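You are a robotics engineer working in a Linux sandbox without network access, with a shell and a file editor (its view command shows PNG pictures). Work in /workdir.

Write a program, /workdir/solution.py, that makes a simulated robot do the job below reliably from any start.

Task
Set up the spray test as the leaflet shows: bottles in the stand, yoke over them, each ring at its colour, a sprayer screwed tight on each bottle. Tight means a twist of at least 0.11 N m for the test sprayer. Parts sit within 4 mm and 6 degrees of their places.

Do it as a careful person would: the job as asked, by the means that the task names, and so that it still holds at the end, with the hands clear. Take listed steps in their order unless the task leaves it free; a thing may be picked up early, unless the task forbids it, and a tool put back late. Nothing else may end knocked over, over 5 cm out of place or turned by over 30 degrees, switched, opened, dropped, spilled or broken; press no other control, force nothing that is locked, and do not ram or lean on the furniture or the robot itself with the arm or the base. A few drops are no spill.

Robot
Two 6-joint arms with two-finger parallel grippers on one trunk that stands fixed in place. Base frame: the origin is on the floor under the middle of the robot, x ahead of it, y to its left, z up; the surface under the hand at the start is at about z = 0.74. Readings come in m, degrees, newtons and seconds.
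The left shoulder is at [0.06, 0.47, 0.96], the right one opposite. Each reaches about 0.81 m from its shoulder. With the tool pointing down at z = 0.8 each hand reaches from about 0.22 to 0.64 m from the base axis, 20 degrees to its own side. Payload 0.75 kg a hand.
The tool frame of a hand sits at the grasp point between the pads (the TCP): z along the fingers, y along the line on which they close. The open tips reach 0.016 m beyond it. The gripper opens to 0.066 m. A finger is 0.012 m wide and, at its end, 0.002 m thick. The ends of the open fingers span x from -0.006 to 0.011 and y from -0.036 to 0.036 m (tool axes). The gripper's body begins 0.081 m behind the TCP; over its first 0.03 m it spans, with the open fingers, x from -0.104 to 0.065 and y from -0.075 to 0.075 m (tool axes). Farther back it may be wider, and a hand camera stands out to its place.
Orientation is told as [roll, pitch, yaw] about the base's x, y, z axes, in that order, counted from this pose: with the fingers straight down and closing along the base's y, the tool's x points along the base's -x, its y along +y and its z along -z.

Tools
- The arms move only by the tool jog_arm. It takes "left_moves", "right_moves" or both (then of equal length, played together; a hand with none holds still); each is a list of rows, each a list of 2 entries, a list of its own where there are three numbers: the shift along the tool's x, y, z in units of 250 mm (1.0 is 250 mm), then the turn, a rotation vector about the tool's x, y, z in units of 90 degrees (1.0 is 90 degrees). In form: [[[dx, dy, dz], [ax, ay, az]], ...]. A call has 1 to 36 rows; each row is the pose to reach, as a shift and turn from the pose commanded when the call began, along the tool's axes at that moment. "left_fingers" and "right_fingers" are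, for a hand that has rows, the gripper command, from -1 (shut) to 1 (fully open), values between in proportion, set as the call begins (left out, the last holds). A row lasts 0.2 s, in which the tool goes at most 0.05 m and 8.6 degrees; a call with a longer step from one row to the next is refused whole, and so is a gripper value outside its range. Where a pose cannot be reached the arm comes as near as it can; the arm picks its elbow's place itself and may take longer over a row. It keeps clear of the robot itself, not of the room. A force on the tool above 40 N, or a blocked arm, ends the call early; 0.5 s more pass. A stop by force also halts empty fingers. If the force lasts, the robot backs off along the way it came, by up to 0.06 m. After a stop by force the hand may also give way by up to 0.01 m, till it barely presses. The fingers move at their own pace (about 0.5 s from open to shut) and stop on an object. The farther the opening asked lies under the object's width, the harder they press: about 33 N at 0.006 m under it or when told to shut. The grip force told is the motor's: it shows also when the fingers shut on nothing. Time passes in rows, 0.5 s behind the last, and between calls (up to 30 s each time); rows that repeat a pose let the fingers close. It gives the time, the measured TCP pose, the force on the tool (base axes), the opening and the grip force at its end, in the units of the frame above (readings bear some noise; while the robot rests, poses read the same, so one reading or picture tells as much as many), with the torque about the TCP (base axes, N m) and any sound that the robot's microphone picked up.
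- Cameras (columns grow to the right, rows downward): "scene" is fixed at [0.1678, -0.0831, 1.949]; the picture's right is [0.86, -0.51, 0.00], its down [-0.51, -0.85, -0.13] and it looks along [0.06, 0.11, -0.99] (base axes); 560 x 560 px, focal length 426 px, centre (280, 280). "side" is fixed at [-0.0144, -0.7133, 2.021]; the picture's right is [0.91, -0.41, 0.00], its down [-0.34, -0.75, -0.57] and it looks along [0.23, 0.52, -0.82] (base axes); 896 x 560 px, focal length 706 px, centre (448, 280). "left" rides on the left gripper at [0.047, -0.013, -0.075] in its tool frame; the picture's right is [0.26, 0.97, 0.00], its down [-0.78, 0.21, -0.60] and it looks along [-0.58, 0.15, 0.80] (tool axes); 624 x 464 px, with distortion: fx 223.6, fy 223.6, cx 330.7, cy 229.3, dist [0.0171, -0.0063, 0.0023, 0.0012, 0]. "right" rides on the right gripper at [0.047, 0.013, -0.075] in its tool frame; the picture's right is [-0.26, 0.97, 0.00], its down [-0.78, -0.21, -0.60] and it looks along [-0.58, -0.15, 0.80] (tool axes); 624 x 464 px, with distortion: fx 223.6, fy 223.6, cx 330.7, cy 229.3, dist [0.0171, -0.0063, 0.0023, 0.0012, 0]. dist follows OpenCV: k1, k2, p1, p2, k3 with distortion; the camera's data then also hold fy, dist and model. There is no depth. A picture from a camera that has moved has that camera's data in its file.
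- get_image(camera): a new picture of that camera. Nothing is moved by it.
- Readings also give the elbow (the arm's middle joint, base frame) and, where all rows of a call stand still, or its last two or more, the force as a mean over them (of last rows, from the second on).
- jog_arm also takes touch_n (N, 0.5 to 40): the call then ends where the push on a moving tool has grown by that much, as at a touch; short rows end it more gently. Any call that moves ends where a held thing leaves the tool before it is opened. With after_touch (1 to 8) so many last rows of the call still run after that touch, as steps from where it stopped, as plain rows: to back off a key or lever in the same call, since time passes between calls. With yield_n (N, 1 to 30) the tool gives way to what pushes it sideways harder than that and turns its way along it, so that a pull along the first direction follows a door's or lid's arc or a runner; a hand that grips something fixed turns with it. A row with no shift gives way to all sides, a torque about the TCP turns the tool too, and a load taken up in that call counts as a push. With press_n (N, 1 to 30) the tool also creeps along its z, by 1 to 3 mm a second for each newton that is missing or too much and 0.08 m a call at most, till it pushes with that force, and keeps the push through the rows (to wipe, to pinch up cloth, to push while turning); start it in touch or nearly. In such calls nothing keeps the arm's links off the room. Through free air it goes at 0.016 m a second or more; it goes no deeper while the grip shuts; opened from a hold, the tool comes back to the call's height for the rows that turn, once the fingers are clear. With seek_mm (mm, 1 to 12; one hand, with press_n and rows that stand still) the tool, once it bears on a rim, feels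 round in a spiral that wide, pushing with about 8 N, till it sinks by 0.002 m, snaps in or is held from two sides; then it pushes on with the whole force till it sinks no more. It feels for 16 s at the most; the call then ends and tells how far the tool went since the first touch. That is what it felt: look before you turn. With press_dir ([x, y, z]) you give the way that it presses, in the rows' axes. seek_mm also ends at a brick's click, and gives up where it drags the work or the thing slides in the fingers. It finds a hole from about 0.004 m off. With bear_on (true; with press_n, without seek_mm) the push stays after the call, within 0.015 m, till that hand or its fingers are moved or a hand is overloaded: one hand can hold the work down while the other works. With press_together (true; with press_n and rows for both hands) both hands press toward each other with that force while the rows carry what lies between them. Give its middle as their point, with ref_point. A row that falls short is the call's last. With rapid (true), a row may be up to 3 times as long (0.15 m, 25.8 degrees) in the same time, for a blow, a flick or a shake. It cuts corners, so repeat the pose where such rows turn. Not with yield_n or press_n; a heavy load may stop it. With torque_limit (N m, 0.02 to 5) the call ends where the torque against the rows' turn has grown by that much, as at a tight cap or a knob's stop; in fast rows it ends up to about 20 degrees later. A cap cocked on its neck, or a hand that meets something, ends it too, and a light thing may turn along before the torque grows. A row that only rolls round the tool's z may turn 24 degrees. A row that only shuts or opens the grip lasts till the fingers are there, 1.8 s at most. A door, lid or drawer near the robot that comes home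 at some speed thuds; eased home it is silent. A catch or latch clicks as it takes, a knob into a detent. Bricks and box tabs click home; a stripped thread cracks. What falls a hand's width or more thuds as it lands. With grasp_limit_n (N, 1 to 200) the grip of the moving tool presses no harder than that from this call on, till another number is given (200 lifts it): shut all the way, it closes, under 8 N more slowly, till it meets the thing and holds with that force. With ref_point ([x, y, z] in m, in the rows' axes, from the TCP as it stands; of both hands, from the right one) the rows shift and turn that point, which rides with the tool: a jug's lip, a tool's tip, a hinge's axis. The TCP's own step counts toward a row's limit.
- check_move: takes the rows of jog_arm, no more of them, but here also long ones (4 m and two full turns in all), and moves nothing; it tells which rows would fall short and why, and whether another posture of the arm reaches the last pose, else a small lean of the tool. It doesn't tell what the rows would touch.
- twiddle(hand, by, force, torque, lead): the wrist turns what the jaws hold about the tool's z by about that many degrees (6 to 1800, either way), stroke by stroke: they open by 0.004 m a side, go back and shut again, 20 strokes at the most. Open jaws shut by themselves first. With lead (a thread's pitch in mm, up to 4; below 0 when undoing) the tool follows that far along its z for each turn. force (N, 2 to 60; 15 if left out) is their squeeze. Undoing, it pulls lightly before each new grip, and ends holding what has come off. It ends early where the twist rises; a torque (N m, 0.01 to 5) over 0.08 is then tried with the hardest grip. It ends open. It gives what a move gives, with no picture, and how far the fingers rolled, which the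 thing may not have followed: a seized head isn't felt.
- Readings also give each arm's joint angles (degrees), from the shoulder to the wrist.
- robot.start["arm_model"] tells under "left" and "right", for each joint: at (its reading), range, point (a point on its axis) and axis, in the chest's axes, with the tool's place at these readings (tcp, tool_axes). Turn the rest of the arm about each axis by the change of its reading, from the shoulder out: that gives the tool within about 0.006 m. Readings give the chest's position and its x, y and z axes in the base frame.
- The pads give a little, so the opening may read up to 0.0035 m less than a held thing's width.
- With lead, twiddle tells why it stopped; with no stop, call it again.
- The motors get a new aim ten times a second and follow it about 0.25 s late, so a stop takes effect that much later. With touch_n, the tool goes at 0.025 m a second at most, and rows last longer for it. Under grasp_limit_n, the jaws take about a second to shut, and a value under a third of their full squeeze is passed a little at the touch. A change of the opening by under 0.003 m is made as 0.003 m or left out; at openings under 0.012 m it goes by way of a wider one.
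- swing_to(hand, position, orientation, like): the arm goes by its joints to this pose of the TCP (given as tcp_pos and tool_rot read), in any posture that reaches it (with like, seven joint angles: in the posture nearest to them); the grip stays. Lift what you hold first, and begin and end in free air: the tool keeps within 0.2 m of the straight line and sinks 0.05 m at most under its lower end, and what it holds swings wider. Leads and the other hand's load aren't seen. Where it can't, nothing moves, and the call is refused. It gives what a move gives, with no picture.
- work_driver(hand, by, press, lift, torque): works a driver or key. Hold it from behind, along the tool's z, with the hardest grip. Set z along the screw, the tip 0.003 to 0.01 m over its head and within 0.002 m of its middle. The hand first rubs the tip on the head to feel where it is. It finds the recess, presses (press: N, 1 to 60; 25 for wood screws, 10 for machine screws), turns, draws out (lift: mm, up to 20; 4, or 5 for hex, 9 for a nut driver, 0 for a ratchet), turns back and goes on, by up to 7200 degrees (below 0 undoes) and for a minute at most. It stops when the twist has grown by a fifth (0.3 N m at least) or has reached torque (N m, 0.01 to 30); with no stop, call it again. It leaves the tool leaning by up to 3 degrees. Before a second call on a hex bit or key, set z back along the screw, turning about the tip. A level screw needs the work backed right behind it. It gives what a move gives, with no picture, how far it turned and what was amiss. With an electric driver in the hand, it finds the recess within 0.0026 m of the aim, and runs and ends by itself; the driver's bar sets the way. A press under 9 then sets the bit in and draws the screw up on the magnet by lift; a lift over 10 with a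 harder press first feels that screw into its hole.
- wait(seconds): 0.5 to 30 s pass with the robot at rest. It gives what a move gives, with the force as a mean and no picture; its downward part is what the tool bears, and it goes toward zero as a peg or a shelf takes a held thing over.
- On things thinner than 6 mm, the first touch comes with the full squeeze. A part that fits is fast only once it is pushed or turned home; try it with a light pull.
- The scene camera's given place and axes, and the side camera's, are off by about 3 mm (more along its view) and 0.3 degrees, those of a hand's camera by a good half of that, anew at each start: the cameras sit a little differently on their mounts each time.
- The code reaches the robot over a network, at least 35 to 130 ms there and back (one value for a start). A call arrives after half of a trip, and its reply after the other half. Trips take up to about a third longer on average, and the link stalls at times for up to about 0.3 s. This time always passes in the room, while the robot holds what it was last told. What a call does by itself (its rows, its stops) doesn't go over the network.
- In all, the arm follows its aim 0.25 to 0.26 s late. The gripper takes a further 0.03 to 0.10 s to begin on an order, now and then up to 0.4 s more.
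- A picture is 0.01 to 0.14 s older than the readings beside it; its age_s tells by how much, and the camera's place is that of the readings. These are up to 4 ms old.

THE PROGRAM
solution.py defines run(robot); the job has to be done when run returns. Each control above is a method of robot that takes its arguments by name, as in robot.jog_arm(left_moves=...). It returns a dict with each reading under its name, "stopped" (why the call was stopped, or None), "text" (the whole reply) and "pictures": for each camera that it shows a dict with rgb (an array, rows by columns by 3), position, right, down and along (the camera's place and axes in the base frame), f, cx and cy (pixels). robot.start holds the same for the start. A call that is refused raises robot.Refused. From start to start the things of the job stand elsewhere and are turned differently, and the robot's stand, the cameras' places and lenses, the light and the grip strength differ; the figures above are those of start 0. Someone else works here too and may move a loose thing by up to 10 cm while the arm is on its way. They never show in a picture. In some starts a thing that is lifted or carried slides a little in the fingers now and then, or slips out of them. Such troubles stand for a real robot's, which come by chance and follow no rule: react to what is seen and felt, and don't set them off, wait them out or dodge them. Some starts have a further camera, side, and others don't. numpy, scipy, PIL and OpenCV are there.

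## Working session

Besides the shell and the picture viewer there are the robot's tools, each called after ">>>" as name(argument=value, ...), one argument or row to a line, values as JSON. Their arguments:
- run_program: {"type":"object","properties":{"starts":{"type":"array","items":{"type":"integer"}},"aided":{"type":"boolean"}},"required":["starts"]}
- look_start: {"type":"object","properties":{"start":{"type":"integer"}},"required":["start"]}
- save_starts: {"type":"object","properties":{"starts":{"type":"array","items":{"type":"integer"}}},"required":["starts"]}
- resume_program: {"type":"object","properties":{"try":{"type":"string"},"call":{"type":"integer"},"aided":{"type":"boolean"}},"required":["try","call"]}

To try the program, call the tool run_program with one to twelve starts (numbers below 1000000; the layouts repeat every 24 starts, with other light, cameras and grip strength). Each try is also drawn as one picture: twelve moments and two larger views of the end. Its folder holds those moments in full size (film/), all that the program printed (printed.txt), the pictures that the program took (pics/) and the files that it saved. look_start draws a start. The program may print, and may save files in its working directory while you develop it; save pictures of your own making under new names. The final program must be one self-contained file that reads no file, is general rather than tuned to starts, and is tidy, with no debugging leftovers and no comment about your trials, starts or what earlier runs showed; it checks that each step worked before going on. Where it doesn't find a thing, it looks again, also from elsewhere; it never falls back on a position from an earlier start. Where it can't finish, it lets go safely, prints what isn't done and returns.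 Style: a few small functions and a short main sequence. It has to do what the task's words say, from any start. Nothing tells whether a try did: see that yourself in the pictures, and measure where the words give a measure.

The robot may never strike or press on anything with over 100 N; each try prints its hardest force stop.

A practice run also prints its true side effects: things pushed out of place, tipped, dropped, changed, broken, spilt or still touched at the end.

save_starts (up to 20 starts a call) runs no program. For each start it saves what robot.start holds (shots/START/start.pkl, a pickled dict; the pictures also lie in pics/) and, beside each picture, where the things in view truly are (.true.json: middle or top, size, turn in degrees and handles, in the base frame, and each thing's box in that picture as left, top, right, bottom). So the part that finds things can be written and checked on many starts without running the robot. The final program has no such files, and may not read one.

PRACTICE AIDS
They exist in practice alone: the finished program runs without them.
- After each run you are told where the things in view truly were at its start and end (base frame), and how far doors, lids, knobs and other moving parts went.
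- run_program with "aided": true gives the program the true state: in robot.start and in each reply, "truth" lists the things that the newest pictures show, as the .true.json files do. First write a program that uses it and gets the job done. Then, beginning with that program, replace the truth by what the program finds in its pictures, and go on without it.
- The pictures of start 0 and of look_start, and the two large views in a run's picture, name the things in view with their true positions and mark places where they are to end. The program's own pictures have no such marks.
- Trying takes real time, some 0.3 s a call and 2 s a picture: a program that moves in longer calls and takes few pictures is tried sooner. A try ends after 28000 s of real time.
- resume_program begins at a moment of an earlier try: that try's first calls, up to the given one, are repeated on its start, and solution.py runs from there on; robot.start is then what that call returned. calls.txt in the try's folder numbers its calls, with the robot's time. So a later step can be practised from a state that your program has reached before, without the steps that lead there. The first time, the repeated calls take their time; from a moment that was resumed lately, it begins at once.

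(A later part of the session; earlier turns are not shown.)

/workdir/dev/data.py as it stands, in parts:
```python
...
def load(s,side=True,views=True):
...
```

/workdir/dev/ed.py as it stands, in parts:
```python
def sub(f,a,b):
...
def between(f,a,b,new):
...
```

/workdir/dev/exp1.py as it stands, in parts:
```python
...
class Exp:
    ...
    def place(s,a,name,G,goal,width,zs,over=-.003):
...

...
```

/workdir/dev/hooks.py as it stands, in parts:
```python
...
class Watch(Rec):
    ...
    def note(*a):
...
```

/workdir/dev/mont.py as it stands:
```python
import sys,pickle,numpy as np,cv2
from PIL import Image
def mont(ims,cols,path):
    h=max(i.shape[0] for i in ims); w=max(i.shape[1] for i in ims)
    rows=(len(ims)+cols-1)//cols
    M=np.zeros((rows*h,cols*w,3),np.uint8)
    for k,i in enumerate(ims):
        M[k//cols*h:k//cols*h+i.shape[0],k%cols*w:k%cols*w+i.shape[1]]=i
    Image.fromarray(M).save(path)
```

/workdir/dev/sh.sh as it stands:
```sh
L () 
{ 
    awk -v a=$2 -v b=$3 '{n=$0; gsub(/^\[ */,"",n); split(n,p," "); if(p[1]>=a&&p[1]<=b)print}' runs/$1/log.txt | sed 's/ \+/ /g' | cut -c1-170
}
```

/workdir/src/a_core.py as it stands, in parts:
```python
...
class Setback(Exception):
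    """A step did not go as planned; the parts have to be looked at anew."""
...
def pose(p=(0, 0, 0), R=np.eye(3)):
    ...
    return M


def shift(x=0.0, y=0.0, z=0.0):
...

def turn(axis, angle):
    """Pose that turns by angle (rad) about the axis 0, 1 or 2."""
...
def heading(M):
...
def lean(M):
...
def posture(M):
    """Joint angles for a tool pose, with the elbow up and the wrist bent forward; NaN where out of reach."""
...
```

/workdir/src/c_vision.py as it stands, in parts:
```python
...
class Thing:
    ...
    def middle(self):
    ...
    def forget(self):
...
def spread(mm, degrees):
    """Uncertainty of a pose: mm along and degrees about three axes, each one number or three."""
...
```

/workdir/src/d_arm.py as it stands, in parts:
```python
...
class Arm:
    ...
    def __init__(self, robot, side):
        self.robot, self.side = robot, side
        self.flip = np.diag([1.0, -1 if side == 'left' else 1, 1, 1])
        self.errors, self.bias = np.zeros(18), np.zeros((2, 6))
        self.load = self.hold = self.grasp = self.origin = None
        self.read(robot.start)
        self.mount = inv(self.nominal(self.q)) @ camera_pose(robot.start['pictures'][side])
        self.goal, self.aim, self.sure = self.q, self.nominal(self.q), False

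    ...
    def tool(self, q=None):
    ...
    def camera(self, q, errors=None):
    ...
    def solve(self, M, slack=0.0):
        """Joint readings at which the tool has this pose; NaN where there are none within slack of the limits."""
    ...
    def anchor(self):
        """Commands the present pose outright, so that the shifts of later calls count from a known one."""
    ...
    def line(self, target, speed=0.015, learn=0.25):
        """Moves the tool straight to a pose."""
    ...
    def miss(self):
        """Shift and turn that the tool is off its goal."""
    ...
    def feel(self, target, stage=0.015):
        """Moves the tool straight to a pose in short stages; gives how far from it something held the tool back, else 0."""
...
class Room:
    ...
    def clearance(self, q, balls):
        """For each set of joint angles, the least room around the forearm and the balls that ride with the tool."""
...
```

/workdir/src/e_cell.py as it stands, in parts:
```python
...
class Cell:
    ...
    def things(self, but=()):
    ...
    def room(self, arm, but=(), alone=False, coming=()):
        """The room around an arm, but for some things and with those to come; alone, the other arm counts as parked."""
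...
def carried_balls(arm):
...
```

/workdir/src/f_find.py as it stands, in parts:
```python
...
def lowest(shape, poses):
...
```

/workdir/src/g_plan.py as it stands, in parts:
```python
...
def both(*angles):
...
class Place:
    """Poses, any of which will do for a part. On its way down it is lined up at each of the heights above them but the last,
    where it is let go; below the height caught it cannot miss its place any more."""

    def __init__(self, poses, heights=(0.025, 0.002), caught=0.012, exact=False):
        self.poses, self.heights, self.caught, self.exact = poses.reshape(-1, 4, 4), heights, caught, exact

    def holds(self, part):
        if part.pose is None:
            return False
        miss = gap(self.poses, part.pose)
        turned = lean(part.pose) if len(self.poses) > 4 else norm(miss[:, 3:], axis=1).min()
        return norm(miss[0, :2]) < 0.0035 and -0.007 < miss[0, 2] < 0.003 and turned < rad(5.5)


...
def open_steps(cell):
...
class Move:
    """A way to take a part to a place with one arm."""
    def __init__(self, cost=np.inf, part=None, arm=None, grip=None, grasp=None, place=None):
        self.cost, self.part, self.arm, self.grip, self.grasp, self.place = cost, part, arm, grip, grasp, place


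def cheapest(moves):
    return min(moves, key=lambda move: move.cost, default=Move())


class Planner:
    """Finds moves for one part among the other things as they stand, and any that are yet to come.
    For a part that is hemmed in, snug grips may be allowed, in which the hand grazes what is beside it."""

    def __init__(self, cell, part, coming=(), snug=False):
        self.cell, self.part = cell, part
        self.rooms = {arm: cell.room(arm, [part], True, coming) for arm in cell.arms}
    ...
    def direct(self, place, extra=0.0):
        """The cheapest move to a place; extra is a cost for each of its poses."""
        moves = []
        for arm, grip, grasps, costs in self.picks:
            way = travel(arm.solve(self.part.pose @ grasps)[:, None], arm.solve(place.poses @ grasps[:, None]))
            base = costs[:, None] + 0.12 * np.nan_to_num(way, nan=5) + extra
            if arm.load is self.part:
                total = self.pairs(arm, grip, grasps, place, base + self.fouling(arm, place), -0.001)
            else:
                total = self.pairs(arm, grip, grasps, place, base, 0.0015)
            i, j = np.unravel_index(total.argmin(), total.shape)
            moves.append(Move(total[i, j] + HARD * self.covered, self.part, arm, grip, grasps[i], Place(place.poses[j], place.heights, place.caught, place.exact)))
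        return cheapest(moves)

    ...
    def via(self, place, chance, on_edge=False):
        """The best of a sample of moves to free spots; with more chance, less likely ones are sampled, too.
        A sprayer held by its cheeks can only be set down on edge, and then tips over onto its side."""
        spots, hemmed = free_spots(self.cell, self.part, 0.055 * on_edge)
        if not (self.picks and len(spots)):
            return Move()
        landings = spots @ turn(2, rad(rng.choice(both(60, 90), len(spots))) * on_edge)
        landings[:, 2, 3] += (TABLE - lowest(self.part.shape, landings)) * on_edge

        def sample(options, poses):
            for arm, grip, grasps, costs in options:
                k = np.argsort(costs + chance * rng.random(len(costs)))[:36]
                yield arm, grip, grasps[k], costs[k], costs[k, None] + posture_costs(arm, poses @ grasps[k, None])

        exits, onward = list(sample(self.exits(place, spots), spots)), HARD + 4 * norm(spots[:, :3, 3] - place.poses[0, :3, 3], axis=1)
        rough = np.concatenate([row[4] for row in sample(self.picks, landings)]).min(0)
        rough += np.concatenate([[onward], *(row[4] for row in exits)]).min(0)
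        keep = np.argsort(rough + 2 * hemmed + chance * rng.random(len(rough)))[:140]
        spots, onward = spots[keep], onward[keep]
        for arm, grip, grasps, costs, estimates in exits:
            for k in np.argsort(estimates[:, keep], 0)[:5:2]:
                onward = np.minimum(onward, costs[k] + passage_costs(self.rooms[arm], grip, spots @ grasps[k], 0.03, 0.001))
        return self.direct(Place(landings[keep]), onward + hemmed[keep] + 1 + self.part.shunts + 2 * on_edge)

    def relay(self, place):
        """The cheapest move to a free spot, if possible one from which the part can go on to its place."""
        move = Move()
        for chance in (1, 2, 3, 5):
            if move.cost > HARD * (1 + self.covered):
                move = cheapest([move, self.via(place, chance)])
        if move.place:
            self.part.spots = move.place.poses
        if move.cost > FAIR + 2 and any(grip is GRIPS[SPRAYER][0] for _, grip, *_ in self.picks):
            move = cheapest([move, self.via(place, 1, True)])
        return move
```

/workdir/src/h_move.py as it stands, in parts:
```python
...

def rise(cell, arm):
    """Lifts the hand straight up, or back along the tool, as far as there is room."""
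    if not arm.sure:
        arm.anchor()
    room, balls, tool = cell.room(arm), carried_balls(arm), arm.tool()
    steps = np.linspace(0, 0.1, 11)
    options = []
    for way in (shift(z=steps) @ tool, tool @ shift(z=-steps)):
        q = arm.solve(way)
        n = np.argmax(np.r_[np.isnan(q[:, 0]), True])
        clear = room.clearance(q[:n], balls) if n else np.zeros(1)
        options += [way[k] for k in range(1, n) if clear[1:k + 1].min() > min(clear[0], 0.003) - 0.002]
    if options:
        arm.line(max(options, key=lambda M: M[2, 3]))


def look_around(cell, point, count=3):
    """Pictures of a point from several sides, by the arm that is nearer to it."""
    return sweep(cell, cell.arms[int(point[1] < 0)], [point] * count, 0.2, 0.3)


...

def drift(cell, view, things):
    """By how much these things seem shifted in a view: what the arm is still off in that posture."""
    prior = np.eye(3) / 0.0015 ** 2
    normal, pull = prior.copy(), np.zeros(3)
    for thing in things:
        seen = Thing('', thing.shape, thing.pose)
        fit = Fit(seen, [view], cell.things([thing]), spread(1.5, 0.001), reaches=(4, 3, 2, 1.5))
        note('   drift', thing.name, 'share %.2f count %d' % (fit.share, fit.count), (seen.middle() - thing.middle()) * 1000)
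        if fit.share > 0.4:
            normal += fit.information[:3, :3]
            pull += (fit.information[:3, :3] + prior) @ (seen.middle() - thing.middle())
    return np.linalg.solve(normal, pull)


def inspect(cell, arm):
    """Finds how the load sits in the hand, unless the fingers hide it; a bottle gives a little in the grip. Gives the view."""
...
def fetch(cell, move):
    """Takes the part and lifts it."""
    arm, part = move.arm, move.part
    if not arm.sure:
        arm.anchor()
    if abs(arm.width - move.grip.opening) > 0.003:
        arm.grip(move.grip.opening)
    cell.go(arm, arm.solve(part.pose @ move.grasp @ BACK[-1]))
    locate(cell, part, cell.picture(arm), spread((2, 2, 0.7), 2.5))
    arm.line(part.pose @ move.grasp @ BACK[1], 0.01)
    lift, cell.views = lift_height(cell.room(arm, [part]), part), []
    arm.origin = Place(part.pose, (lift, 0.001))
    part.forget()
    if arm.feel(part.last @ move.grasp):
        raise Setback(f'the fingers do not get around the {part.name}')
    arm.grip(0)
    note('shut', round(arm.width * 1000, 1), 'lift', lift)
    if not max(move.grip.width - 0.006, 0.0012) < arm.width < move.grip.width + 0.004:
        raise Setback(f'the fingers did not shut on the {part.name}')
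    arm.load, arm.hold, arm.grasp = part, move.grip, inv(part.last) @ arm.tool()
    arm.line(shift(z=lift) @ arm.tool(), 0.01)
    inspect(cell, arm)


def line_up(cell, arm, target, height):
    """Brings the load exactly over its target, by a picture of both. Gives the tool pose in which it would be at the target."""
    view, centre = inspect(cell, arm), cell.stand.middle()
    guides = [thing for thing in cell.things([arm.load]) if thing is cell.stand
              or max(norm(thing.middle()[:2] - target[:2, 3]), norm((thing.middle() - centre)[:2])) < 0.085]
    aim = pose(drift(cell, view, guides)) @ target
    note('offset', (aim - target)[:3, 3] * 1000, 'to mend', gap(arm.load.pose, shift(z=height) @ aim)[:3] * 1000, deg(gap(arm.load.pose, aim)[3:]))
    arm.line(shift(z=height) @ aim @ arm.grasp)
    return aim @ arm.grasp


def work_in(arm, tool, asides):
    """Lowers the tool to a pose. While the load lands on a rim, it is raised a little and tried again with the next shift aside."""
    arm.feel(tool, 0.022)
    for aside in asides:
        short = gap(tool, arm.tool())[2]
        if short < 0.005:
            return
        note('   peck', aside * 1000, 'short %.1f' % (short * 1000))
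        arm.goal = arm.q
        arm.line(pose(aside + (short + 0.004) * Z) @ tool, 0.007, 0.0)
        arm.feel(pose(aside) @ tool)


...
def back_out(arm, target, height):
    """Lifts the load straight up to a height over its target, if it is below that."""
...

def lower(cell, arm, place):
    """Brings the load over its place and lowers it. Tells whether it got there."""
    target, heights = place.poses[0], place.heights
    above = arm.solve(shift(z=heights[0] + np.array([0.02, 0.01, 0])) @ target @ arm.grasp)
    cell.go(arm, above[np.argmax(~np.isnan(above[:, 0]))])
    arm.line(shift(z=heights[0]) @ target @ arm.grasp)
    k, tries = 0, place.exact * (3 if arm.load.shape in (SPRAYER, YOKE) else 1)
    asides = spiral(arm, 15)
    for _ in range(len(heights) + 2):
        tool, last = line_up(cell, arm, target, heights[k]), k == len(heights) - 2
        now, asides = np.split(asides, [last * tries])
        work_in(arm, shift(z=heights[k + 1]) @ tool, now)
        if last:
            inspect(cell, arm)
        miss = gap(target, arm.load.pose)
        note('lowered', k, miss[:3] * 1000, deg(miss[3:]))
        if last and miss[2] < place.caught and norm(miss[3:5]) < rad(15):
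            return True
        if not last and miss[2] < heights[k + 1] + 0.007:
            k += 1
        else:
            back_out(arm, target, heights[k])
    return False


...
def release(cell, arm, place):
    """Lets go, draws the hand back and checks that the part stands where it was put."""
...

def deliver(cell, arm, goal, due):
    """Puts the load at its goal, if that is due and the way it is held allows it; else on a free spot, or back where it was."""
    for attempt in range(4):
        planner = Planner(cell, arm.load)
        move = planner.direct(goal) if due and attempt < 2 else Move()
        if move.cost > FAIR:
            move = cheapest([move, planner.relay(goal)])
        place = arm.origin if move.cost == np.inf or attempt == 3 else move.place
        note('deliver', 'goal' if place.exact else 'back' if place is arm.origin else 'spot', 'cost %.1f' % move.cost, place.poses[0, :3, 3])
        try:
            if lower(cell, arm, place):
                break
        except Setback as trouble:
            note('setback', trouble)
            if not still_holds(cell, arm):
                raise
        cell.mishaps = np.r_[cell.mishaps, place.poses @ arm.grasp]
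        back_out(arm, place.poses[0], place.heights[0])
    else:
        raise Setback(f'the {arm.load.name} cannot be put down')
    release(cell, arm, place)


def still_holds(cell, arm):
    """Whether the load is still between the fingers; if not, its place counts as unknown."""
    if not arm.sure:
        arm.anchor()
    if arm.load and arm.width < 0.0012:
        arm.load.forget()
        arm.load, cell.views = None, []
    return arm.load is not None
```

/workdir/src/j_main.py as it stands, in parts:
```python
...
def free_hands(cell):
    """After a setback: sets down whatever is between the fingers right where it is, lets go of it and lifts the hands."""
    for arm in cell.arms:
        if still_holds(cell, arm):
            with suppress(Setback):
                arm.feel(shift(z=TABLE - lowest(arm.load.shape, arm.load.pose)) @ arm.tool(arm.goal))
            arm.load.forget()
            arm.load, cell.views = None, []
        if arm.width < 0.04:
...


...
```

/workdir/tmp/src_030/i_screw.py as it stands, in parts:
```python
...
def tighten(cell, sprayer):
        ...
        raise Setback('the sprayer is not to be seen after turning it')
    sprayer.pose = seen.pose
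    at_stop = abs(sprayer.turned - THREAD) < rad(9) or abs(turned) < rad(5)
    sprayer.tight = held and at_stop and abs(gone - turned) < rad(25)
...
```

```bash
cd /workdir; . dev/sh.sh; L 032_start138 236 310
```

```text
[ 236 516] inspect red ring share 0.98 count 86 width 35.8 slid [ 0.61 0.1 -1.28 -0.15 -0.58 -0.03]
[ 236 516] lowered 0 [-0.2 -0.97 4.16] [ 0.5 -0.57 0.16]
[ 239 521] locate red ring share 0.95 count 95 [-0.54 -1.47 -0.45] [ 0.71 -0.84 1.38]
[ 239 521] === move sprayer ASIDE right grip 4 cost 11.2 tilt 44/40 [ 0.45 -0.35 0.76] [0.36 0.22 0.76]
[ 243 533] locate sprayer share 0.79 count 332 [ 0.34 0.02 -0.5 ] [ 1.14 -0.65 0.35]
[ 245 537] feel miss [-0.89 0.65 0.58] [ 0.15 -0.09 0.41] force [-0.3 0.8 0.1]
[ 246 539] feel miss [-0.68 0.54 0.86] [ 0.23 -0.03 0.31] force [-0.5 -0.1 -0.1]
[ 247 540] shut 2.8 lift 0.11999999999999998
[ 249 544] inspect sprayer share 0.71 count 328 width 3.2 slid [ 0.21 8.7 2.97 31.61 -19.58 32.44]
[ 249 544] deliver back cost inf [ 0.46 -0.34 0.76]
[ 254 565] inspect sprayer share 0.66 count 350 width 2.8 slid [ 1.5 0.17 -0.92 0.07 -6.06 6.67]
[ 254 565] drift share 0.67 count 21 [ 0. -0.39 -0.84]
[ 254 565] offset [ 0. -0.39 -0.84] to mend [-4.79 2.74 0.05] [-2.08 -6.41 6.18]
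[ 256 571] feel miss [-0.94 0.65 0.22] [ 0.07 -0.08 0.1 ] force [ 0.2 -0.2 -0.6]
[ 257 572] feel miss [-0.5 0.47 0.23] [0.08 0.13 0.17] force [-0.7 0.4 -0.8]
[ 258 574] feel miss [-1.31 0.39 -0.17] [-0. 0.08 0.36] force [ 0.3 0.5 -2.2]
[ 259 577] !! call 259 stops so far: 1, the hardest at 40 N
[ 259 577] !! call 259 stopped in row 7 (right hand): the force on the tool passed its limit at 40 N (the readings are from after the stop); the commanded pose is now the
[ 259 577] !! call 259 stopped stopped in row 7 (right hand): the force on the tool passed its limit at 40 N (the readings are from after the stop); the commanded pose is
[ 259 577] setback the right arm was stopped: stopped in row 7 (right hand): the force on the tool passed its limit at 40 N (the readings are from after the stop); the co
[ 261 580] deliver back cost inf [ 0.46 -0.34 0.76]
[ 264 587] inspect sprayer share 0.63 count 343 width 3.2 slid [ -3.27 1.53 1.08 -5.93 10.51 -15.14]
[ 264 587] drift share 0.61 count 33 [ 0. -0.41 -1.11]
[ 264 587] offset [ 0. -0.41 -1.11] to mend [ 8.98 -3.79 -6.09] [ 2.4 17.37 -8.67]
[ 266 594] feel miss [0.08 0.09 0.66] [0.09 0.13 0. ] force [-0.2 -0.3 -1.4]
[ 267 596] feel miss [0.52 0.03 1.08] [-0.09 -0.24 0.01] force [-0.3 -0.3 -0.4]
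[ 268 598] feel miss [-0.59 0.18 -0.39] [-0.04 0.01 0.08] force [ 0.5 0.1 -1.1]
[ 269 600] feel miss [-0.68 0.21 -1.01] [ 0.13 0.21 -0.13] force [ 0.2 -0.1 -1.7]
[ 270 601] !! call 270 stops so far: 2, the hardest at 40 N
[ 270 601] !! call 270 stopped in row 5 (right hand): the force on the tool passed its limit at 40 N (the readings are from after the stop); the commanded pose is now the
[ 270 601] !! call 270 stopped stopped in row 5 (right hand): the force on the tool passed its limit at 40 N (the readings are from after the stop); the commanded pose is
[ 270 601] setback the right arm was stopped: stopped in row 5 (right hand): the force on the tool passed its limit at 40 N (the readings are from after the stop); the co
[ 272 605] deliver back cost inf [ 0.46 -0.34 0.76]
[ 275 612] inspect sprayer share 0.65 count 220 width 3.2 slid [-0.86 -1.62 0.01 5.76 11.91 10.51]
[ 275 612] drift share 0.73 count 22 [ 0. -0.34 -0.66]
[ 275 612] offset [ 0. -0.34 -0.66] to mend [10.25 -3.94 -9.48] [-12.49 -6.78 -9.21]
[ 277 618] feel miss [-0.67 0.29 -0.76] [-0.01 0.17 0.03] force [-0.4 0.1 -1.2]
[ 278 620] feel miss [-0.18 -0.26 0.27] [0.08 0.02 0.08] force [-0.5 -0.9 -1.4]
[ 279 622] feel miss [-1.5 -0.21 -1.56] [-0.09 0.31 -0.02] force [-0.7 0.4 -2.2]
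[ 280 624] feel miss [-1.76 -0.02 -1.99] [-0.05 0.52 0.1 ] force [ 0.5 1.4 -1.6]
[ 281 626] !! call 281 stops so far: 3, the hardest at 42 N
[ 281 626] !! call 281 stopped in row 6 (right hand): the force on the tool passed its limit at 42 N (the readings are from after the stop); the commanded pose is now the
[ 281 626] !! call 281 stopped stopped in row 6 (right hand): the force on the tool passed its limit at 42 N (the readings are from after the stop); the commanded pose is
[ 281 626] setback the right arm was stopped: stopped in row 6 (right hand): the force on the tool passed its limit at 42 N (the readings are from after the stop); the co
[ 283 630] deliver back cost 10.5 [ 0.46 -0.34 0.76]
[ 286 638] inspect sprayer share 0.81 count 151 width 3.2 slid [-3.6 0.04 1.06 1.35 10.52 1.08]
[ 286 638] drift share 0.00 count 0 [0. 0. 0.]
[ 286 638] offset [0. 0. 0.] to mend [ 7.55 -1.85 -6.47] [-5.24 1.32 -9.12]
[ 288 642] feel miss [0.4 0.87 1.1 ] [ 0.18 -0.15 0.32] force [-0.5 -0.2 -0.6]
[ 289 644] feel miss [-1.32 0.54 -2.07] [-0.15 0.47 0.24] force [-0.5 0.1 -2.9]
[ 290 646] feel miss [-1.82 -0.12 -1.25] [0.11 0.38 0.21] force [-0.3 -1.1 -1.4]
[ 291 648] feel miss [-1.32 0.15 -0.9 ] [-0.11 0.21 0.01] force [ 0. 0.1 -1.5]
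[ 292 651] feel miss [-1.4 -1.3 3.66] [ 0.28 -0.07 -0.14] force [-11.5 -5.4 18.7]
[ 293 652] !! call 293 stops so far: 4, the hardest at 55 N
[ 293 652] !! call 293 stopped in row 4 (right hand): the force on the tool passed its limit at 55 N (the readings are from after the stop); the commanded pose is now the
[ 293 652] !! call 293 stopped stopped in row 4 (right hand): the force on the tool passed its limit at 55 N (the readings are from after the stop); the commanded pose is
[ 293 652] setback the right arm was stopped: stopped in row 4 (right hand): the force on the tool passed its limit at 55 N (the readings are from after the stop); the co
[ 295 656] SETBACK the sprayer cannot be put down
[ 296 658] feel miss [-1.35 0.79 -2.57] [-0.1 0.77 0.32] force [ 0.5 0.4 -3.8]
[ 297 660] feel miss [-0.82 0.35 -0.33] [-0.22 -0.03 0.05] force [ 0.7 -1. -0.6]
[ 298 662] feel miss [-1.27 -0.14 -2.72] [-0.22 0.54 0.02] force [-1.1 -0.1 -3.9]
[ 299 664] feel miss [-1.37 0.5 -2.19] [-0.16 0.45 0.05] force [-0.3 0.5 -2.4]
[ 300 666] feel miss [-1.5 0.29 -2.75] [-0.18 0.51 -0.03] force [-0.5 0.4 -3.3]
[ 301 668] feel miss [-0.65 -0.08 -1.02] [-0.15 0.35 0.01] force [ 0. -0.7 -1.7]
[ 302 670] feel miss [-0.79 -0.56 3.83] [ 0.28 -0.26 -0.3 ] force [-7. -2.7 12.8]
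[ 303 671] !! call 303 stops so far: 5, the hardest at 58 N
[ 303 671] !! call 303 stopped in row 4 (right hand): the force on the tool passed its limit at 58 N (the readings are from after the stop); the commanded pose is now the
[ 303 671] !! call 303 stopped stopped in row 4 (right hand): the force on the tool passed its limit at 58 N (the readings are from after the stop); the commanded pose is
```

```bash
cd /workdir; cat tmp/t41.py; cat tmp/t42.py; cat dev/freeze.py; cat dev/shown.py; ls runs/032_start138 | head -50
```

```text
import sys,pickle,numpy as np
np.set_printoptions(precision=3,suppress=True,linewidth=160)
def calls(path):
    with open(path+'/calls.pkl','rb') as f:
        while True:
            try: yield pickle.load(f)
            except EOFError: return
a,b=int(sys.argv[2]),int(sys.argv[3])
for n,(nm,k,r) in enumerate(calls('runs/'+sys.argv[1])):
    if n>b: break
    if n>=a and nm!='get_image':
        h='left' if 'left_moves' in k else 'right'
        print(n,nm,h,r[h+'_joint angles'],r[h+'_tcp_pos'],r[h+'_elbow'],r[h+'_ft_force'],r[h+'_ft_torque'],r.get('stopped'))
import sys,builtins,pickle; sys.path[:0]=['/workdir/src','/workdir/dev']
builtins.note=builtins.show=builtins.judge=lambda *a:None
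from j_main import *
np.set_printoptions(precision=1,suppress=True,linewidth=160)
def calls(path):
    with open(path+'/calls.pkl','rb') as f:
        while True:
            try: yield pickle.load(f)
            except EOFError: return
run=sys.argv[1]; st=pickle.load(open(f'runs/{run}/state_{int(sys.argv[2]):04d}.pkl','rb')); ns=list(map(int,sys.argv[3:]))
it=calls('runs/'+run)
class R: start=next(it)[2]
cell=Cell(R); cell.parts=list_parts()
for a,e in zip(cell.arms,st['errors']): a.errors=e
cell.fixtures=[Thing(n,s,M) for n,s,M in zip(('stand','rack','leaflet'),(STAND,RACK,LEAFLET),st['fixtures'])]; cell.stand=cell.fixtures[0]
for p,(n,M,*_) in zip(cell.parts,st['parts']): p.pose=M
for n,(nm,k,r) in enumerate(it,1):
    if n in ns:
        a=cell.arms[0 if 'left_moves' in k else 1]; a.read(r); T=a.tool(); balls=gripper_balls(a.width)
        print(n,'tool',T[:3,3]*1000,'down in tool',-T[2,:3]*100, 'cam',(inv(T)@a.camera(a.q))[:3,3]*1000)
        for t in cell.things():
            P=carry(inv(T),t.points()); d=norm(P[:,None]-balls[:,:3],axis=2)-balls[:,3]; i,j=np.unravel_index(d.argmin(),d.shape)
            if d.min()<0.03: print('   ',t.name,t.middle()[:2]*1000,'gap %.1f'%(d.min()*1000),'pt',P[i]*1000,'ball',balls[j]*1000)
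    if n>max(ns): break
"""freeze.py run func n1 n2 ...: replays a run with its own code and pickles the cell at the first entry of func at or after each call number.
thaw(path) loads it under the present code."""
import sys,pickle,builtins,os
import numpy as np
def table():
    import j_main as J
    T={k:getattr(J,k) for k in 'STAND RACK LEAFLET BOTTLE YOKE SPRAYER FINGER PALM LIMB PLATFORM'.split()}
    T.update({'ring'+k:v for k,v in J.RINGS.items()})
    for k,sh in list(T.items()):
        for i,g in enumerate(J.GRIPS.get(sh,[])): T['%s/%d'%(k,i)]=g
    return T
def thaw(path,robot=None):
    T=table(); T['robot']=robot
    class U(pickle.Unpickler):
        def persistent_load(s,k): return T[k]
    cell=U(open(path,'rb')).load()
    for v in cell.views:
        v.depths={}
    return cell
if __name__=='__main__':
    d='/workdir/runs/'+sys.argv[1]; sys.path[:0]=[d+'/src']; func=sys.argv[2]; ns=sorted(map(int,sys.argv[3:]))
    def calls(path):
        with open(path+'/calls.pkl','rb') as f:
            while True:
                try: yield pickle.load(f)
                except EOFError: return
    class Again:
        Refused=KeyError
        def __init__(s): s.it=calls(d); s.start=next(s.it)[2]; s.n=0
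        def __getattr__(s,name):
            def call(**kw):
                nm,k,r=next(s.it); s.n+=1; s.last=r
                assert nm==name and all(np.allclose(kw[x],k[x],atol=1e-3) for x in kw if x.endswith('moves')),(s.n,nm,name)
                return r
            return call
    builtins.note=builtins.show=builtins.judge=lambda *a:None
    import j_main
    if '--drops' in os.environ.get('FZ',''):
        sys.path.append('/workdir/dev'); import inject; os.chdir(d); inject.install(dict(bottle=.35,yoke=.5,ring=.25,sprayer=.3))
    r=Again(); ids={id(v):k for k,v in table().items()}; ids[id(r)]='robot'
    class P(pickle.Pickler):
        def persistent_id(s,o): return ids.get(id(o))
    f0=getattr(j_main,func)
    def f(cell,*a,**k):
        if r.n>=ns[0]:
            path='/workdir/tmp/fz_%s_%d.pkl'%(sys.argv[1],ns.pop(0)); P(open(path,'wb')).dump(cell); print(path,r.n)
            if not ns: os._exit(0)
        return f0(cell,*a,**k)
    for m in list(sys.modules.values()):
        if getattr(m,'__file__',None) and d in m.__file__ and getattr(m,func,None) is f0: setattr(m,func,f)
    j_main.run(r)
"""montage of shown pictures of a run between two call numbers: shown.py dir from to [cols] [scale]"""
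import sys,glob,re; sys.path[:0]=['/workdir/dev']
from mont import *
d=sys.argv[1]; a,b=int(sys.argv[2]),int(sys.argv[3]); cols=int(sys.argv[4]) if len(sys.argv)>4 else 3; k=float(sys.argv[5]) if len(sys.argv)>5 else .7
L=[int(l[1:5]) for l in open(d+'/log.txt') if re.match(r'\[.{9}\] (locate|inspect|cranked)',l)]
fs=sorted(glob.glob(d+'/shown/*.jpg'))
ims=[cv2.resize(np.array(Image.open(f)),None,fx=k,fy=k,interpolation=cv2.INTER_AREA) for n,f in zip(L,fs) if a<=n<=b]
mont(ims,cols,'/workdir/tmp/m.png'); print(len(ims))
calls.pkl
calls.txt
film
film.png
log.txt
pics
printed.txt
shown
solution.py
src
state_0072.pkl
state_0093.pkl
state_0114.pkl
state_0133.pkl
state_0153.pkl
state_0174.pkl
state_0195.pkl
state_0218.pkl
state_0239.pkl
state_0319.pkl
state_0339.pkl
state_0363.pkl
state_0385.pkl
state_0426.pkl
state_0465.pkl
state_0504.pkl
state_0520.pkl
state_0538.pkl
state_0556.pkl
state_0576.pkl
state_0604.pkl
state_0642.pkl
state_0676.pkl
state_0717.pkl
state_0718.pkl
```

```bash
cd /workdir; export OMP_NUM_THREADS=1 OPENBLAS_NUM_THREADS=1; python dev/shown.py runs/032_start138 240 300 3 0.7; python tmp/t41.py 032_start138 243 260
```

```text
6
244 jog_arm right [-13.9, 26.9, 0.0, 133.4, 86.4, 40.2, 8.4] [0.4149, -0.425, 0.7721] [0.243, -0.5149, 1.201] [-0.5, 0.5, -2.0] [-0.05, 0.06, -0.04] None
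245 jog_arm right [-12.3, 29.1, 0.0, 132.3, 88.8, 40.1, 6.6] [0.419, -0.4167, 0.7629] [0.253, -0.5119, 1.193] [-0.3, 0.8, 0.1] [-0.1, 0.01, 0.0] None
246 jog_arm right [-10.7, 31.2, 0.0, 131.2, 91.5, 39.7, 5.3] [0.4243, -0.4089, 0.7542] [0.2631, -0.5082, 1.1859] [-0.5, -0.1, -0.1] [-0.08, 0.01, 0.0] None
247 jog_arm right [-10.7, 31.1, 0.0, 131.2, 91.7, 39.8, 5.0] [0.4252, -0.4089, 0.7552] [0.262, -0.5078, 1.186] [0.8, 0.3, -0.1] [-0.01, -0.05, -0.02] None
248 jog_arm right [-10.3, 8.5, 0.0, 131.4, 67.5, 43.4, 37.8] [0.4268, -0.4076, 0.8736] [0.1609, -0.488, 1.2479] [0.4, 4.1, -1.5] [0.05, 0.04, 0.23] None
250 jog_arm right [-10.4, 1.7, 0.0, 136.4, 62.8, 50.9, 44.9] [0.38, -0.3887, 0.8936] [0.1272, -0.482, 1.2582] [0.8, 0.3, 0.9] [-0.07, -0.02, 0.0] None
251 jog_arm right [-38.2, -8.7, 0.0, 137.2, 92.5, 50.7, 13.6] [0.4318, -0.5661, 1.0053] [0.071, -0.4781, 1.266] [0.4, -0.9, -0.2] [-0.02, 0.03, 0.04] None
252 jog_arm right [-17.2, 20.6, 0.0, 146.2, 114.4, 72.1, -47.7] [0.4167, -0.3993, 0.886] [0.2141, -0.5179, 1.2199] [-0.7, 0.4, -1.7] [-0.04, -0.01, -0.02] None
253 jog_arm right [-17.1, 25.9, 0.0, 145.6, 115.9, 74.3, -52.4] [0.4168, -0.3983, 0.8664] [0.2358, -0.524, 1.2039] [-0.1, -0.2, -2.0] [-0.07, 0.07, 0.0] None
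255 jog_arm right [-19.4, 29.6, 0.0, 141.5, 108.5, 78.3, -57.4] [0.4181, -0.3993, 0.8648] [0.249, -0.536, 1.1909] [1.0, 0.3, -2.0] [-0.1, 0.05, -0.04] None
256 jog_arm right [-19.4, 34.4, 0.0, 140.2, 108.9, 79.7, -61.0] [0.4178, -0.3988, 0.8456] [0.2662, -0.543, 1.174] [0.2, -0.2, -0.6] [-0.08, 0.06, -0.01] None
257 jog_arm right [-19.4, 39.0, 0.0, 138.5, 109.1, 80.7, -63.6] [0.418, -0.3988, 0.8263] [0.2819, -0.5482, 1.1562] [-0.7, 0.4, -0.8] [-0.09, 0.05, 0.0] None
258 jog_arm right [-19.6, 43.7, 0.0, 136.7, 109.2, 81.8, -66.4] [0.417, -0.3988, 0.8066] [0.296, -0.5541, 1.1359] [0.3, 0.5, -2.2] [-0.09, 0.08, -0.01] None
259 jog_arm right [-20.2, 46.3, 0.0, 135.4, 108.9, 83.7, -65.6] [0.4187, -0.4019, 0.8008] [0.3021, -0.5591, 1.124] [-0.8, -0.7, 5.2] [-0.58, 0.76, -0.06] stopped in row 7 (right hand): the force on the tool passed its limit at 40 N (the readings are from after the stop); the commanded pose is now the measured one
260 swing_to right [-20.2, 46.2, 0.0, 135.4, 108.8, 83.8, -65.7] [0.4185, -0.4018, 0.8015] [0.3019, -0.559, 1.1249] [1.3, 0.4, -1.9] [-0.1, 0.11, 0.04] None
```

View /workdir/tmp/m.png

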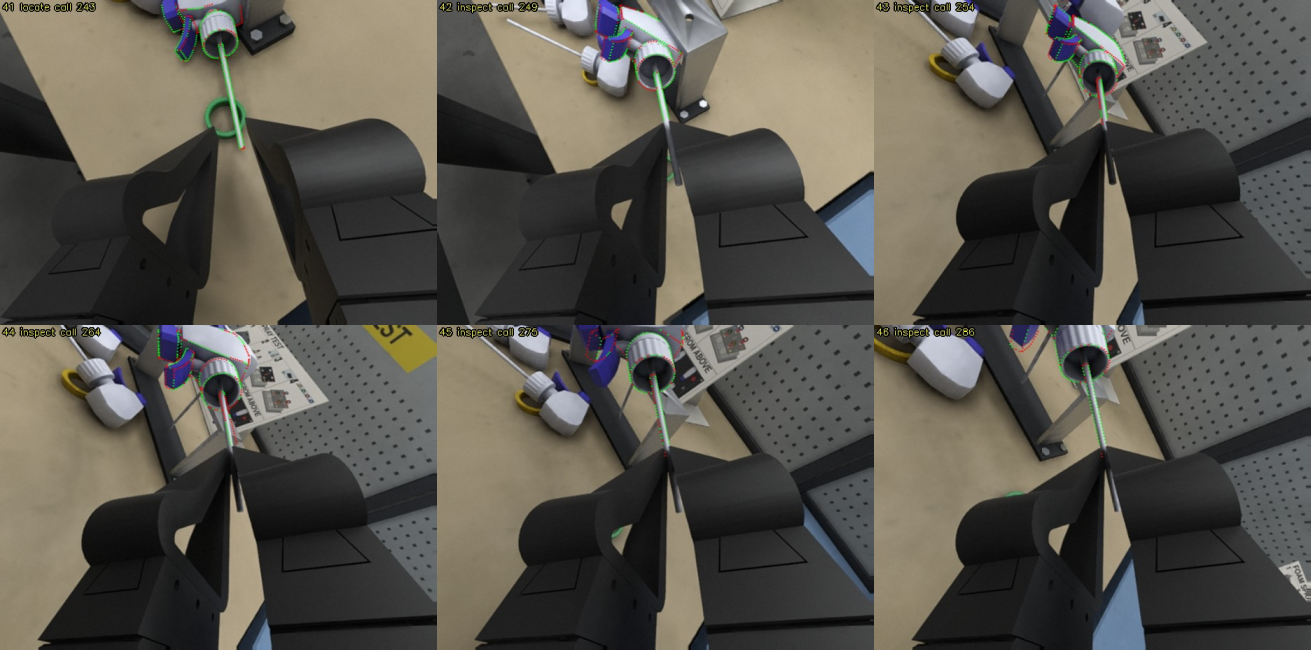

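```bash
cd /workdir; cp -r src tmp/src_032; cat dev/ed.py; cat > tmp/e1.py <<'EOF'
from ed import *
sub('g_plan','''    where it is let go; below the height caught it cannot miss its place any more."""

    def __init__(self, poses, heights=(0.025, 0.002), caught=0.012, exact=False):
        self.poses, self.heights, self.caught, self.exact = poses.reshape(-1, 4, 4), heights, caught, exact
''','''    where it is let go; below the height caught it cannot miss its place any more."""

    def __init__(self, poses, heights=(0.025, 0.002), caught=0.012, exact=False):
        self.poses, self.heights, self.caught, self.exact = poses.reshape(-1, 4, 4), heights, caught, exact

    def only(self, k):
        return Place(self.poses[k], self.heights, self.caught, self.exact)
''')
sub('g_plan','-0.007 < miss[0, 2] < 0.003','-0.012 < miss[0, 2] < 0.003')
sub('g_plan','Place(place.poses[j], place.heights, place.caught, place.exact)))','place.only(j)))')
sub('g_plan','''self.cost, self.part, self.arm, self.grip, self.grasp, self.place = cost, part, arm, grip, grasp, place
''','''self.cost, self.part, self.arm, self.grip, self.grasp, self.place = cost, part, arm, grip, grasp, place

    def target(self):
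        """The pose to bring the load to. If it has swung in the fingers, it is set down on a spot as it hangs,
        since the hand has room only as planned."""
        planned, shape = self.place.poses[0], self.part.shape
        hung = planned @ self.grasp @ inv(self.arm.grasp)
        if norm(gap(planned, hung)[3:]) < rad(12 if self.place.exact else 8):
            return planned
        if self.place.exact:
            raise Setback(f'the {self.part.name} has turned in the fingers')
        return shift(z=max(lowest(shape, planned) - lowest(shape, hung), 0)) @ hung
''')
sub('g_plan','''A sprayer held by its cheeks can only be set down on edge, and then tips over onto its side."""''','''A sprayer may have to be set down on edge, and then tips over onto its side."""''')
sub('g_plan','rng.choice(both(60, 90), len(spots))','rng.choice(both(35, 60, 90), len(spots))')
sub('g_plan','''        if move.cost > FAIR + 2 and any(grip is GRIPS[SPRAYER][0] for _, grip, *_ in self.picks):''','''        if move.cost > FAIR + 2 and self.part.shape is SPRAYER and any(arm.load or grip is GRIPS[SPRAYER][0] for arm, grip, *_ in self.picks):''')

between('h_move','def rise(cell, arm):','def look_around','''def passable(cell, arm, way):
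    """The poses along a way, as far as the hand and its load have room and the arm reaches."""
    q = arm.solve(way)
    n = np.argmax(np.r_[np.isnan(q[:, 0]), True])
    clear = cell.room(arm).clearance(q[:n], carried_balls(arm)) if n else np.zeros(1)
    return [way[k] for k in range(1, n) if clear[1:k + 1].min() > min(clear[0], 0.003) - 0.002]


def rise(cell, arm):
    """Lifts the hand straight up, or back along the tool, as far as there is room."""
    if not arm.sure:
        arm.anchor()
    steps = np.linspace(0, 0.1, 11)
    options = passable(cell, arm, shift(z=steps) @ arm.tool()) + passable(cell, arm, arm.tool() @ shift(z=-steps))
    if options:
        arm.line(max(options, key=lambda M: M[2, 3]))


''')
EOF
grep -n "def between" -A8 dev/ed.py; cat dev/sim.py
```

```text
def sub(f,a,b):
    f='/workdir/src/'+f+'.py' if '/' not in f else f
    s=open(f).read(); assert s.count(a)==1,(f,a,s.count(a)); open(f,'w').write(s.replace(a,b))
def between(f,a,b,new):
    f='/workdir/src/'+f+'.py' if '/' not in f else f
    s=open(f).read(); i=s.index(a); j=s.index(b,i) if b else len(s); open(f,'w').write(s[:i]+new+s[j:])
4:def between(f,a,b,new):
5-    f='/workdir/src/'+f+'.py' if '/' not in f else f
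6-    s=open(f).read(); i=s.index(a); j=s.index(b,i) if b else len(s); open(f,'w').write(s[:i]+new+s[j:])
"""planning-only simulation: ideal arm, perfect sight with a little noise"""
import sys,builtins,time; sys.path[:0]=['/workdir/src','/workdir/dev']
from data import *
builtins.show=lambda *a:None; builtins.judge=lambda *a:None
import d_arm,h_move,i_screw,j_main,g_plan
from j_main import *
d_arm.friction_band=lambda q:(np.zeros(6),np.zeros(6))
noise=np.random.default_rng(5)
def jiggle(M,c,mm,dg): return nudge(pose(c),noise.normal(size=6)*spread(mm,dg))@pose(-c)@M
def locate(cell,part,view,*a): part.pose=jiggle(part.pose,part.middle(),(.6,.6,.3),.4)
def inspect(cell,arm):
    arm.load.pose=jiggle(arm.load.pose,arm.tool()[:3,3],.5,.7); arm.grasp=inv(arm.load.pose)@arm.tool()
def find_missing(cell):
    for p in missing(cell): p.pose=p.last
def tighten(cell,s):
    st=plan_stroke(cell,s); arm,tools=st.arm,st.tools; cell.go(arm,arm.solve(shift(z=.04)@tools[0])); arm.grip(0); arm.feel(tools[0])
    tools=tools[:st.idle+int((THREAD-s.turned)/NOTCH)+4]; k,_=crank(arm,tools,200); g=min(NOTCH*(k-st.idle),THREAD-s.turned)
    arm.follow(arm.solve(tools[max(k-3,0):k][::-1]),0.008,0.0); arm.line(shift(z=.04)@arm.tool(arm.goal)); arm.grip(OPEN); s.pose=s.pose@turn(2,-g); s.turned+=g; s.tight=s.turned>THREAD-.001; builtins.note('cranked',arm.side,180-deg(lean(tools[0])))
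h_move.locate=locate; h_move.inspect=inspect; h_move.drift=lambda *a:np.zeros(3); j_main.find_missing=find_missing; j_main.tighten=tighten
def setup(s):
    cell,truth=load(s,views=False); cell.parts=list_parts(); cell.unseen=[]
    for p,(n,M) in zip(cell.parts,pickle.load(open(f'/workdir/tmp/parts{s}.pkl','rb'))): p.pose=M
    r=cell.robot; cell.picture=lambda c:None
    for a in cell.arms: a.robot=r; r.q[a.side]=PARKED.copy(); a.read(r.reply()); a.goal=a.q; a.aim=a.nominal(a.q); a.sure=True
    st={'w':0}; f0=h_move.fetch
    def fetch(cell,move):
        st['w']=move.grip.width-.001
        try: f0(cell,move)
        finally: st['w']=0
    j_main.fetch=fetch
    r.fingers=lambda h,w:r.w.__setitem__(h,max(w,st['w']))
    return cell
def play(s,verbose=False,cell=None):
    cell=cell or setup(s); out=[]
    def note(*a):
        t=' '.join(map(str,a))
        if verbose and not t.startswith('  '): print(t)
        if t.startswith('=== move'):
            if len(out)>90: raise SystemExit
            out.append(' %s%s%s%s:%s'%('!' if a[2]=='ASIDE' else '',a[1][0].upper() if 'ring' not in a[1] else a[1][0],a[3][0],a[5] or '',a[6][5:]))
        if t.startswith('deliver') and a[1]!='goal': out.append('~' if a[1]=='spot' else '<')
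        if t.lower().startswith('setback'): out.append(' [%s]'%t)
        if t.startswith('cranked'): out.append('@%s%.0f'%(a[1][0],a[2]))
    builtins.note=note; t=time.time(); pr=builtins.print
    try: j_main.print=lambda *a:None; j_main.Cell=lambda r:cell; j_main.run(cell.robot)
    except SystemExit: out.append(' LOOP')
    print(s,'FAIL' if open_steps(cell) else 'ok','%.0fs calls %d'%(time.time()-t,cell.robot.calls),''.join(out),flush=True); return cell
if __name__=='__main__':
    for s in sys.argv[1:]: play(int(s.rstrip('v')),s.endswith('v'))
```

```bash
cd /workdir; cat >> tmp/e1.py <<'EOF'
sub('h_move','''    arm.origin = Place(part.pose, (lift, 0.001))
''','''    arm.way_back = Move(np.inf, part, arm, move.grip, move.grasp, Place(part.pose, (lift, 0.001)))
''')
sub('d_arm','self.load = self.hold = self.grasp = self.origin = None','self.load = self.hold = self.grasp = self.way_back = None')
between('h_move','def drift(cell','def inspect(','''def drift(cell, view, target):
    """By how much the things around a target seem shifted in a view: what the arm is still off in that posture.
    A ring that should lie right at the target has to be seen there."""
    prior = np.eye(3) / 0.0015 ** 2
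    normal, pull = prior.copy(), np.zeros(3)
    for thing in cell.things([view.camera.load]):
        distances = norm(thing.middle()[:2] - [target[:2, 3], cell.stand.pose[:2, 3]], axis=1)
        if thing is not cell.stand and distances.max() > 0.085:
            continue
        seen = Thing('', thing.shape, thing.pose)
        fit = Fit(seen, [view], cell.things([thing]), spread(1.5, 0.001), reaches=(4, 3, 2, 1.5))
        note('   drift', thing.name, 'share %.2f count %d' % (fit.share, fit.count), (seen.middle() - thing.middle()) * 1000)
        if fit.share > 0.4:
            normal += fit.information[:3, :3]
            pull += (fit.information[:3, :3] + prior) @ (seen.middle() - thing.middle())
        elif fit.count >= 30 and thing.shape in RINGS.values() and distances[0] < 0.005:
            thing.forget()
            raise Setback(f'the {thing.name} is not where it was put')
    return np.linalg.solve(normal, pull)


''')
between('h_move','def line_up(','def work_in(','''def line_up(cell, move, height):
    """Brings the load exactly over its target, by a picture of both. Gives the tool pose in which it would be at the target."""
    arm, view = move.arm, inspect(cell, move.arm)
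    target = move.target()
    aim = pose(drift(cell, view, target)) @ target
    note('offset', (aim - target)[:3, 3] * 1000, 'to mend', gap(arm.load.pose, shift(z=height) @ aim)[:3] * 1000, deg(gap(arm.load.pose, aim)[3:]))
    arm.line(shift(z=height) @ aim @ arm.grasp)
    return aim @ arm.grasp


''')
sub('h_move','''def lower(cell, arm, place):
    """Brings the load over its place and lowers it. Tells whether it got there."""
    target, heights = place.poses[0], place.heights
''','''def lower(cell, move):
    """Brings the load over its place and lowers it. Tells whether it got there."""
    arm, place, heights, target = move.arm, move.place, move.place.heights, move.target()
''')
sub('h_move','''        tool, last = line_up(cell, arm, target, heights[k]), k == len(heights) - 2
''','''        tool, last, target = line_up(cell, move, heights[k]), k == len(heights) - 2, move.target()
''')
between('h_move','def deliver(','def still_holds(','''def deliver(cell, arm, goal, due):
    """Puts the load at its goal, if that is due and the way it is held allows it; else on a free spot, or back where it was."""
    for attempt in range(4):
        planner = Planner(cell, arm.load)
        move = planner.direct(goal) if due and attempt < 2 and open_steps(cell)[0][0] is arm.load.shape else Move()
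        if move.cost > FAIR:
            move = cheapest([move, planner.relay(goal)])
        if move.cost == np.inf or attempt == 3:
            move = arm.way_back
        place = move.place
        note('deliver', 'goal' if place.exact else 'back' if move is arm.way_back else 'spot', 'cost %.1f' % move.cost, place.poses[0, :3, 3])
        try:
            if lower(cell, move):
                return release(cell, arm, place)
        except Setback as trouble:
            note('setback', trouble)
            if not still_holds(cell, arm):
                raise
        cell.mishaps = np.r_[cell.mishaps, place.poses @ move.grasp]
        back_out(arm, place.poses[0], place.heights[0])
    raise Setback(f'the {arm.load.name} cannot be put down')


''')
sub('j_main','''            with suppress(Setback):
                arm.feel(shift(z=TABLE - lowest(arm.load.shape, arm.load.pose)) @ arm.tool(arm.goal))
''','''            with suppress(Setback):
                arm.feel([arm.tool(), *passable(cell, arm, shift(z=-np.arange(0, 0.3, 0.003)) @ arm.tool())][-1])
''')
sub('i_screw','''    sprayer.pose = seen.pose
''','''    on_bottle = norm(seen.pose[:3, 3] - poses[0, :3, 3]) < 0.01 and lean(seen.pose) < rad(7)
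    sprayer.pose = poses[0] @ turn(2, heading(seen.pose)) if on_bottle else seen.pose
''')
EOF
PYTHONPATH=dev python tmp/e1.py
cat > tmp/t50.py <<'EOF'
import glob,re,numpy as np
from scipy.spatial.transform import Rotation as R
out=[]
for f in sorted(glob.glob('/workdir/runs/03[0-2]_*/log.txt')):
    cum=None
    for l in open(f):
        if '] deliver' in l: cum=R.identity(); kind=l.split('deliver')[1].split()[0]; mx=0; pend=None; n=int(l[1:5])
        elif '] inspect' in l and cum is not None:
            v=np.array(l.split('slid')[1].strip(' []\n').split(),float); sh=float(l.split('share')[1].split()[0]); c=int(l.split('count')[1].split()[0])
            if sh>(0.45 if c>=70 else .8): cum=R.from_rotvec(v[3:],degrees=True)*cum
            nm=l.split('inspect')[1].split('share')[0].strip()
        elif '] offset' in l and cum is not None: out.append((np.degrees(cum.magnitude()),kind,nm,f.split('/')[-2],int(l[1:5])))
        elif '] locate' in l or 'SETBACK' in l: cum=None
a=np.array([o[0] for o in out]); print(len(a),[(t,(a>t).sum()) for t in (4,6,8,12,20)])
for o in sorted(out)[::-1][:40]: print('%.1f'%o[0],*o[1:])
EOF
python tmp/t50.py
```

```text
936 [(4, np.int64(93)), (6, np.int64(63)), (8, np.int64(50)), (12, np.int64(28)), (20, np.int64(11))]
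79.3 goal sprayer 031_start34 781
51.9 spot sprayer 032_start141 325
36.2 goal sprayer 032_start131 401
30.3 goal sprayer 032_start131 391
28.6 goal sprayer 031_start34 1080
25.6 goal sprayer 031_start34 1124
22.2 goal sprayer 031_start34 1076
21.0 goal sprayer 031_start34 938
20.8 goal sprayer 031_start34 1167
20.7 goal sprayer 032_start131 381
20.6 goal sprayer 031_start34 1120
19.9 goal sprayer 031_start34 854
19.5 goal sprayer 031_start34 1032
19.4 spot sprayer 032_start141 319
19.4 back sprayer 032_start138 264
18.7 goal sprayer 031_start34 981
18.0 goal sprayer 031_start34 1026
17.0 goal sprayer 031_start34 898
16.9 back sprayer 032_start138 275
16.3 goal sprayer 031_start34 935
16.2 goal sprayer 030_start43 502
15.6 goal sprayer 031_start34 1022
15.1 goal sprayer 031_start34 1072
15.0 goal sprayer 031_start34 1163
14.4 goal sprayer 031_start34 894
14.4 goal sprayer 031_start34 850
14.3 goal sprayer 031_start34 977
14.0 goal sprayer 031_start34 1116
11.8 goal sprayer 031_start34 932
11.2 goal sprayer 030_start43 491
11.0 goal sprayer 031_start34 1018
10.7 back sprayer 032_start138 286
10.6 goal sprayer 030_start43 606
10.4 goal blue ring 031_start37 223
10.0 goal sprayer 031_start49 584
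10.0 goal sprayer 031_start34 974
9.9 goal sprayer 031_start34 846
9.7 goal sprayer 031_start34 890
9.5 spot blue ring 031_start37 229
9.4 goal sprayer 030_start27 382
```

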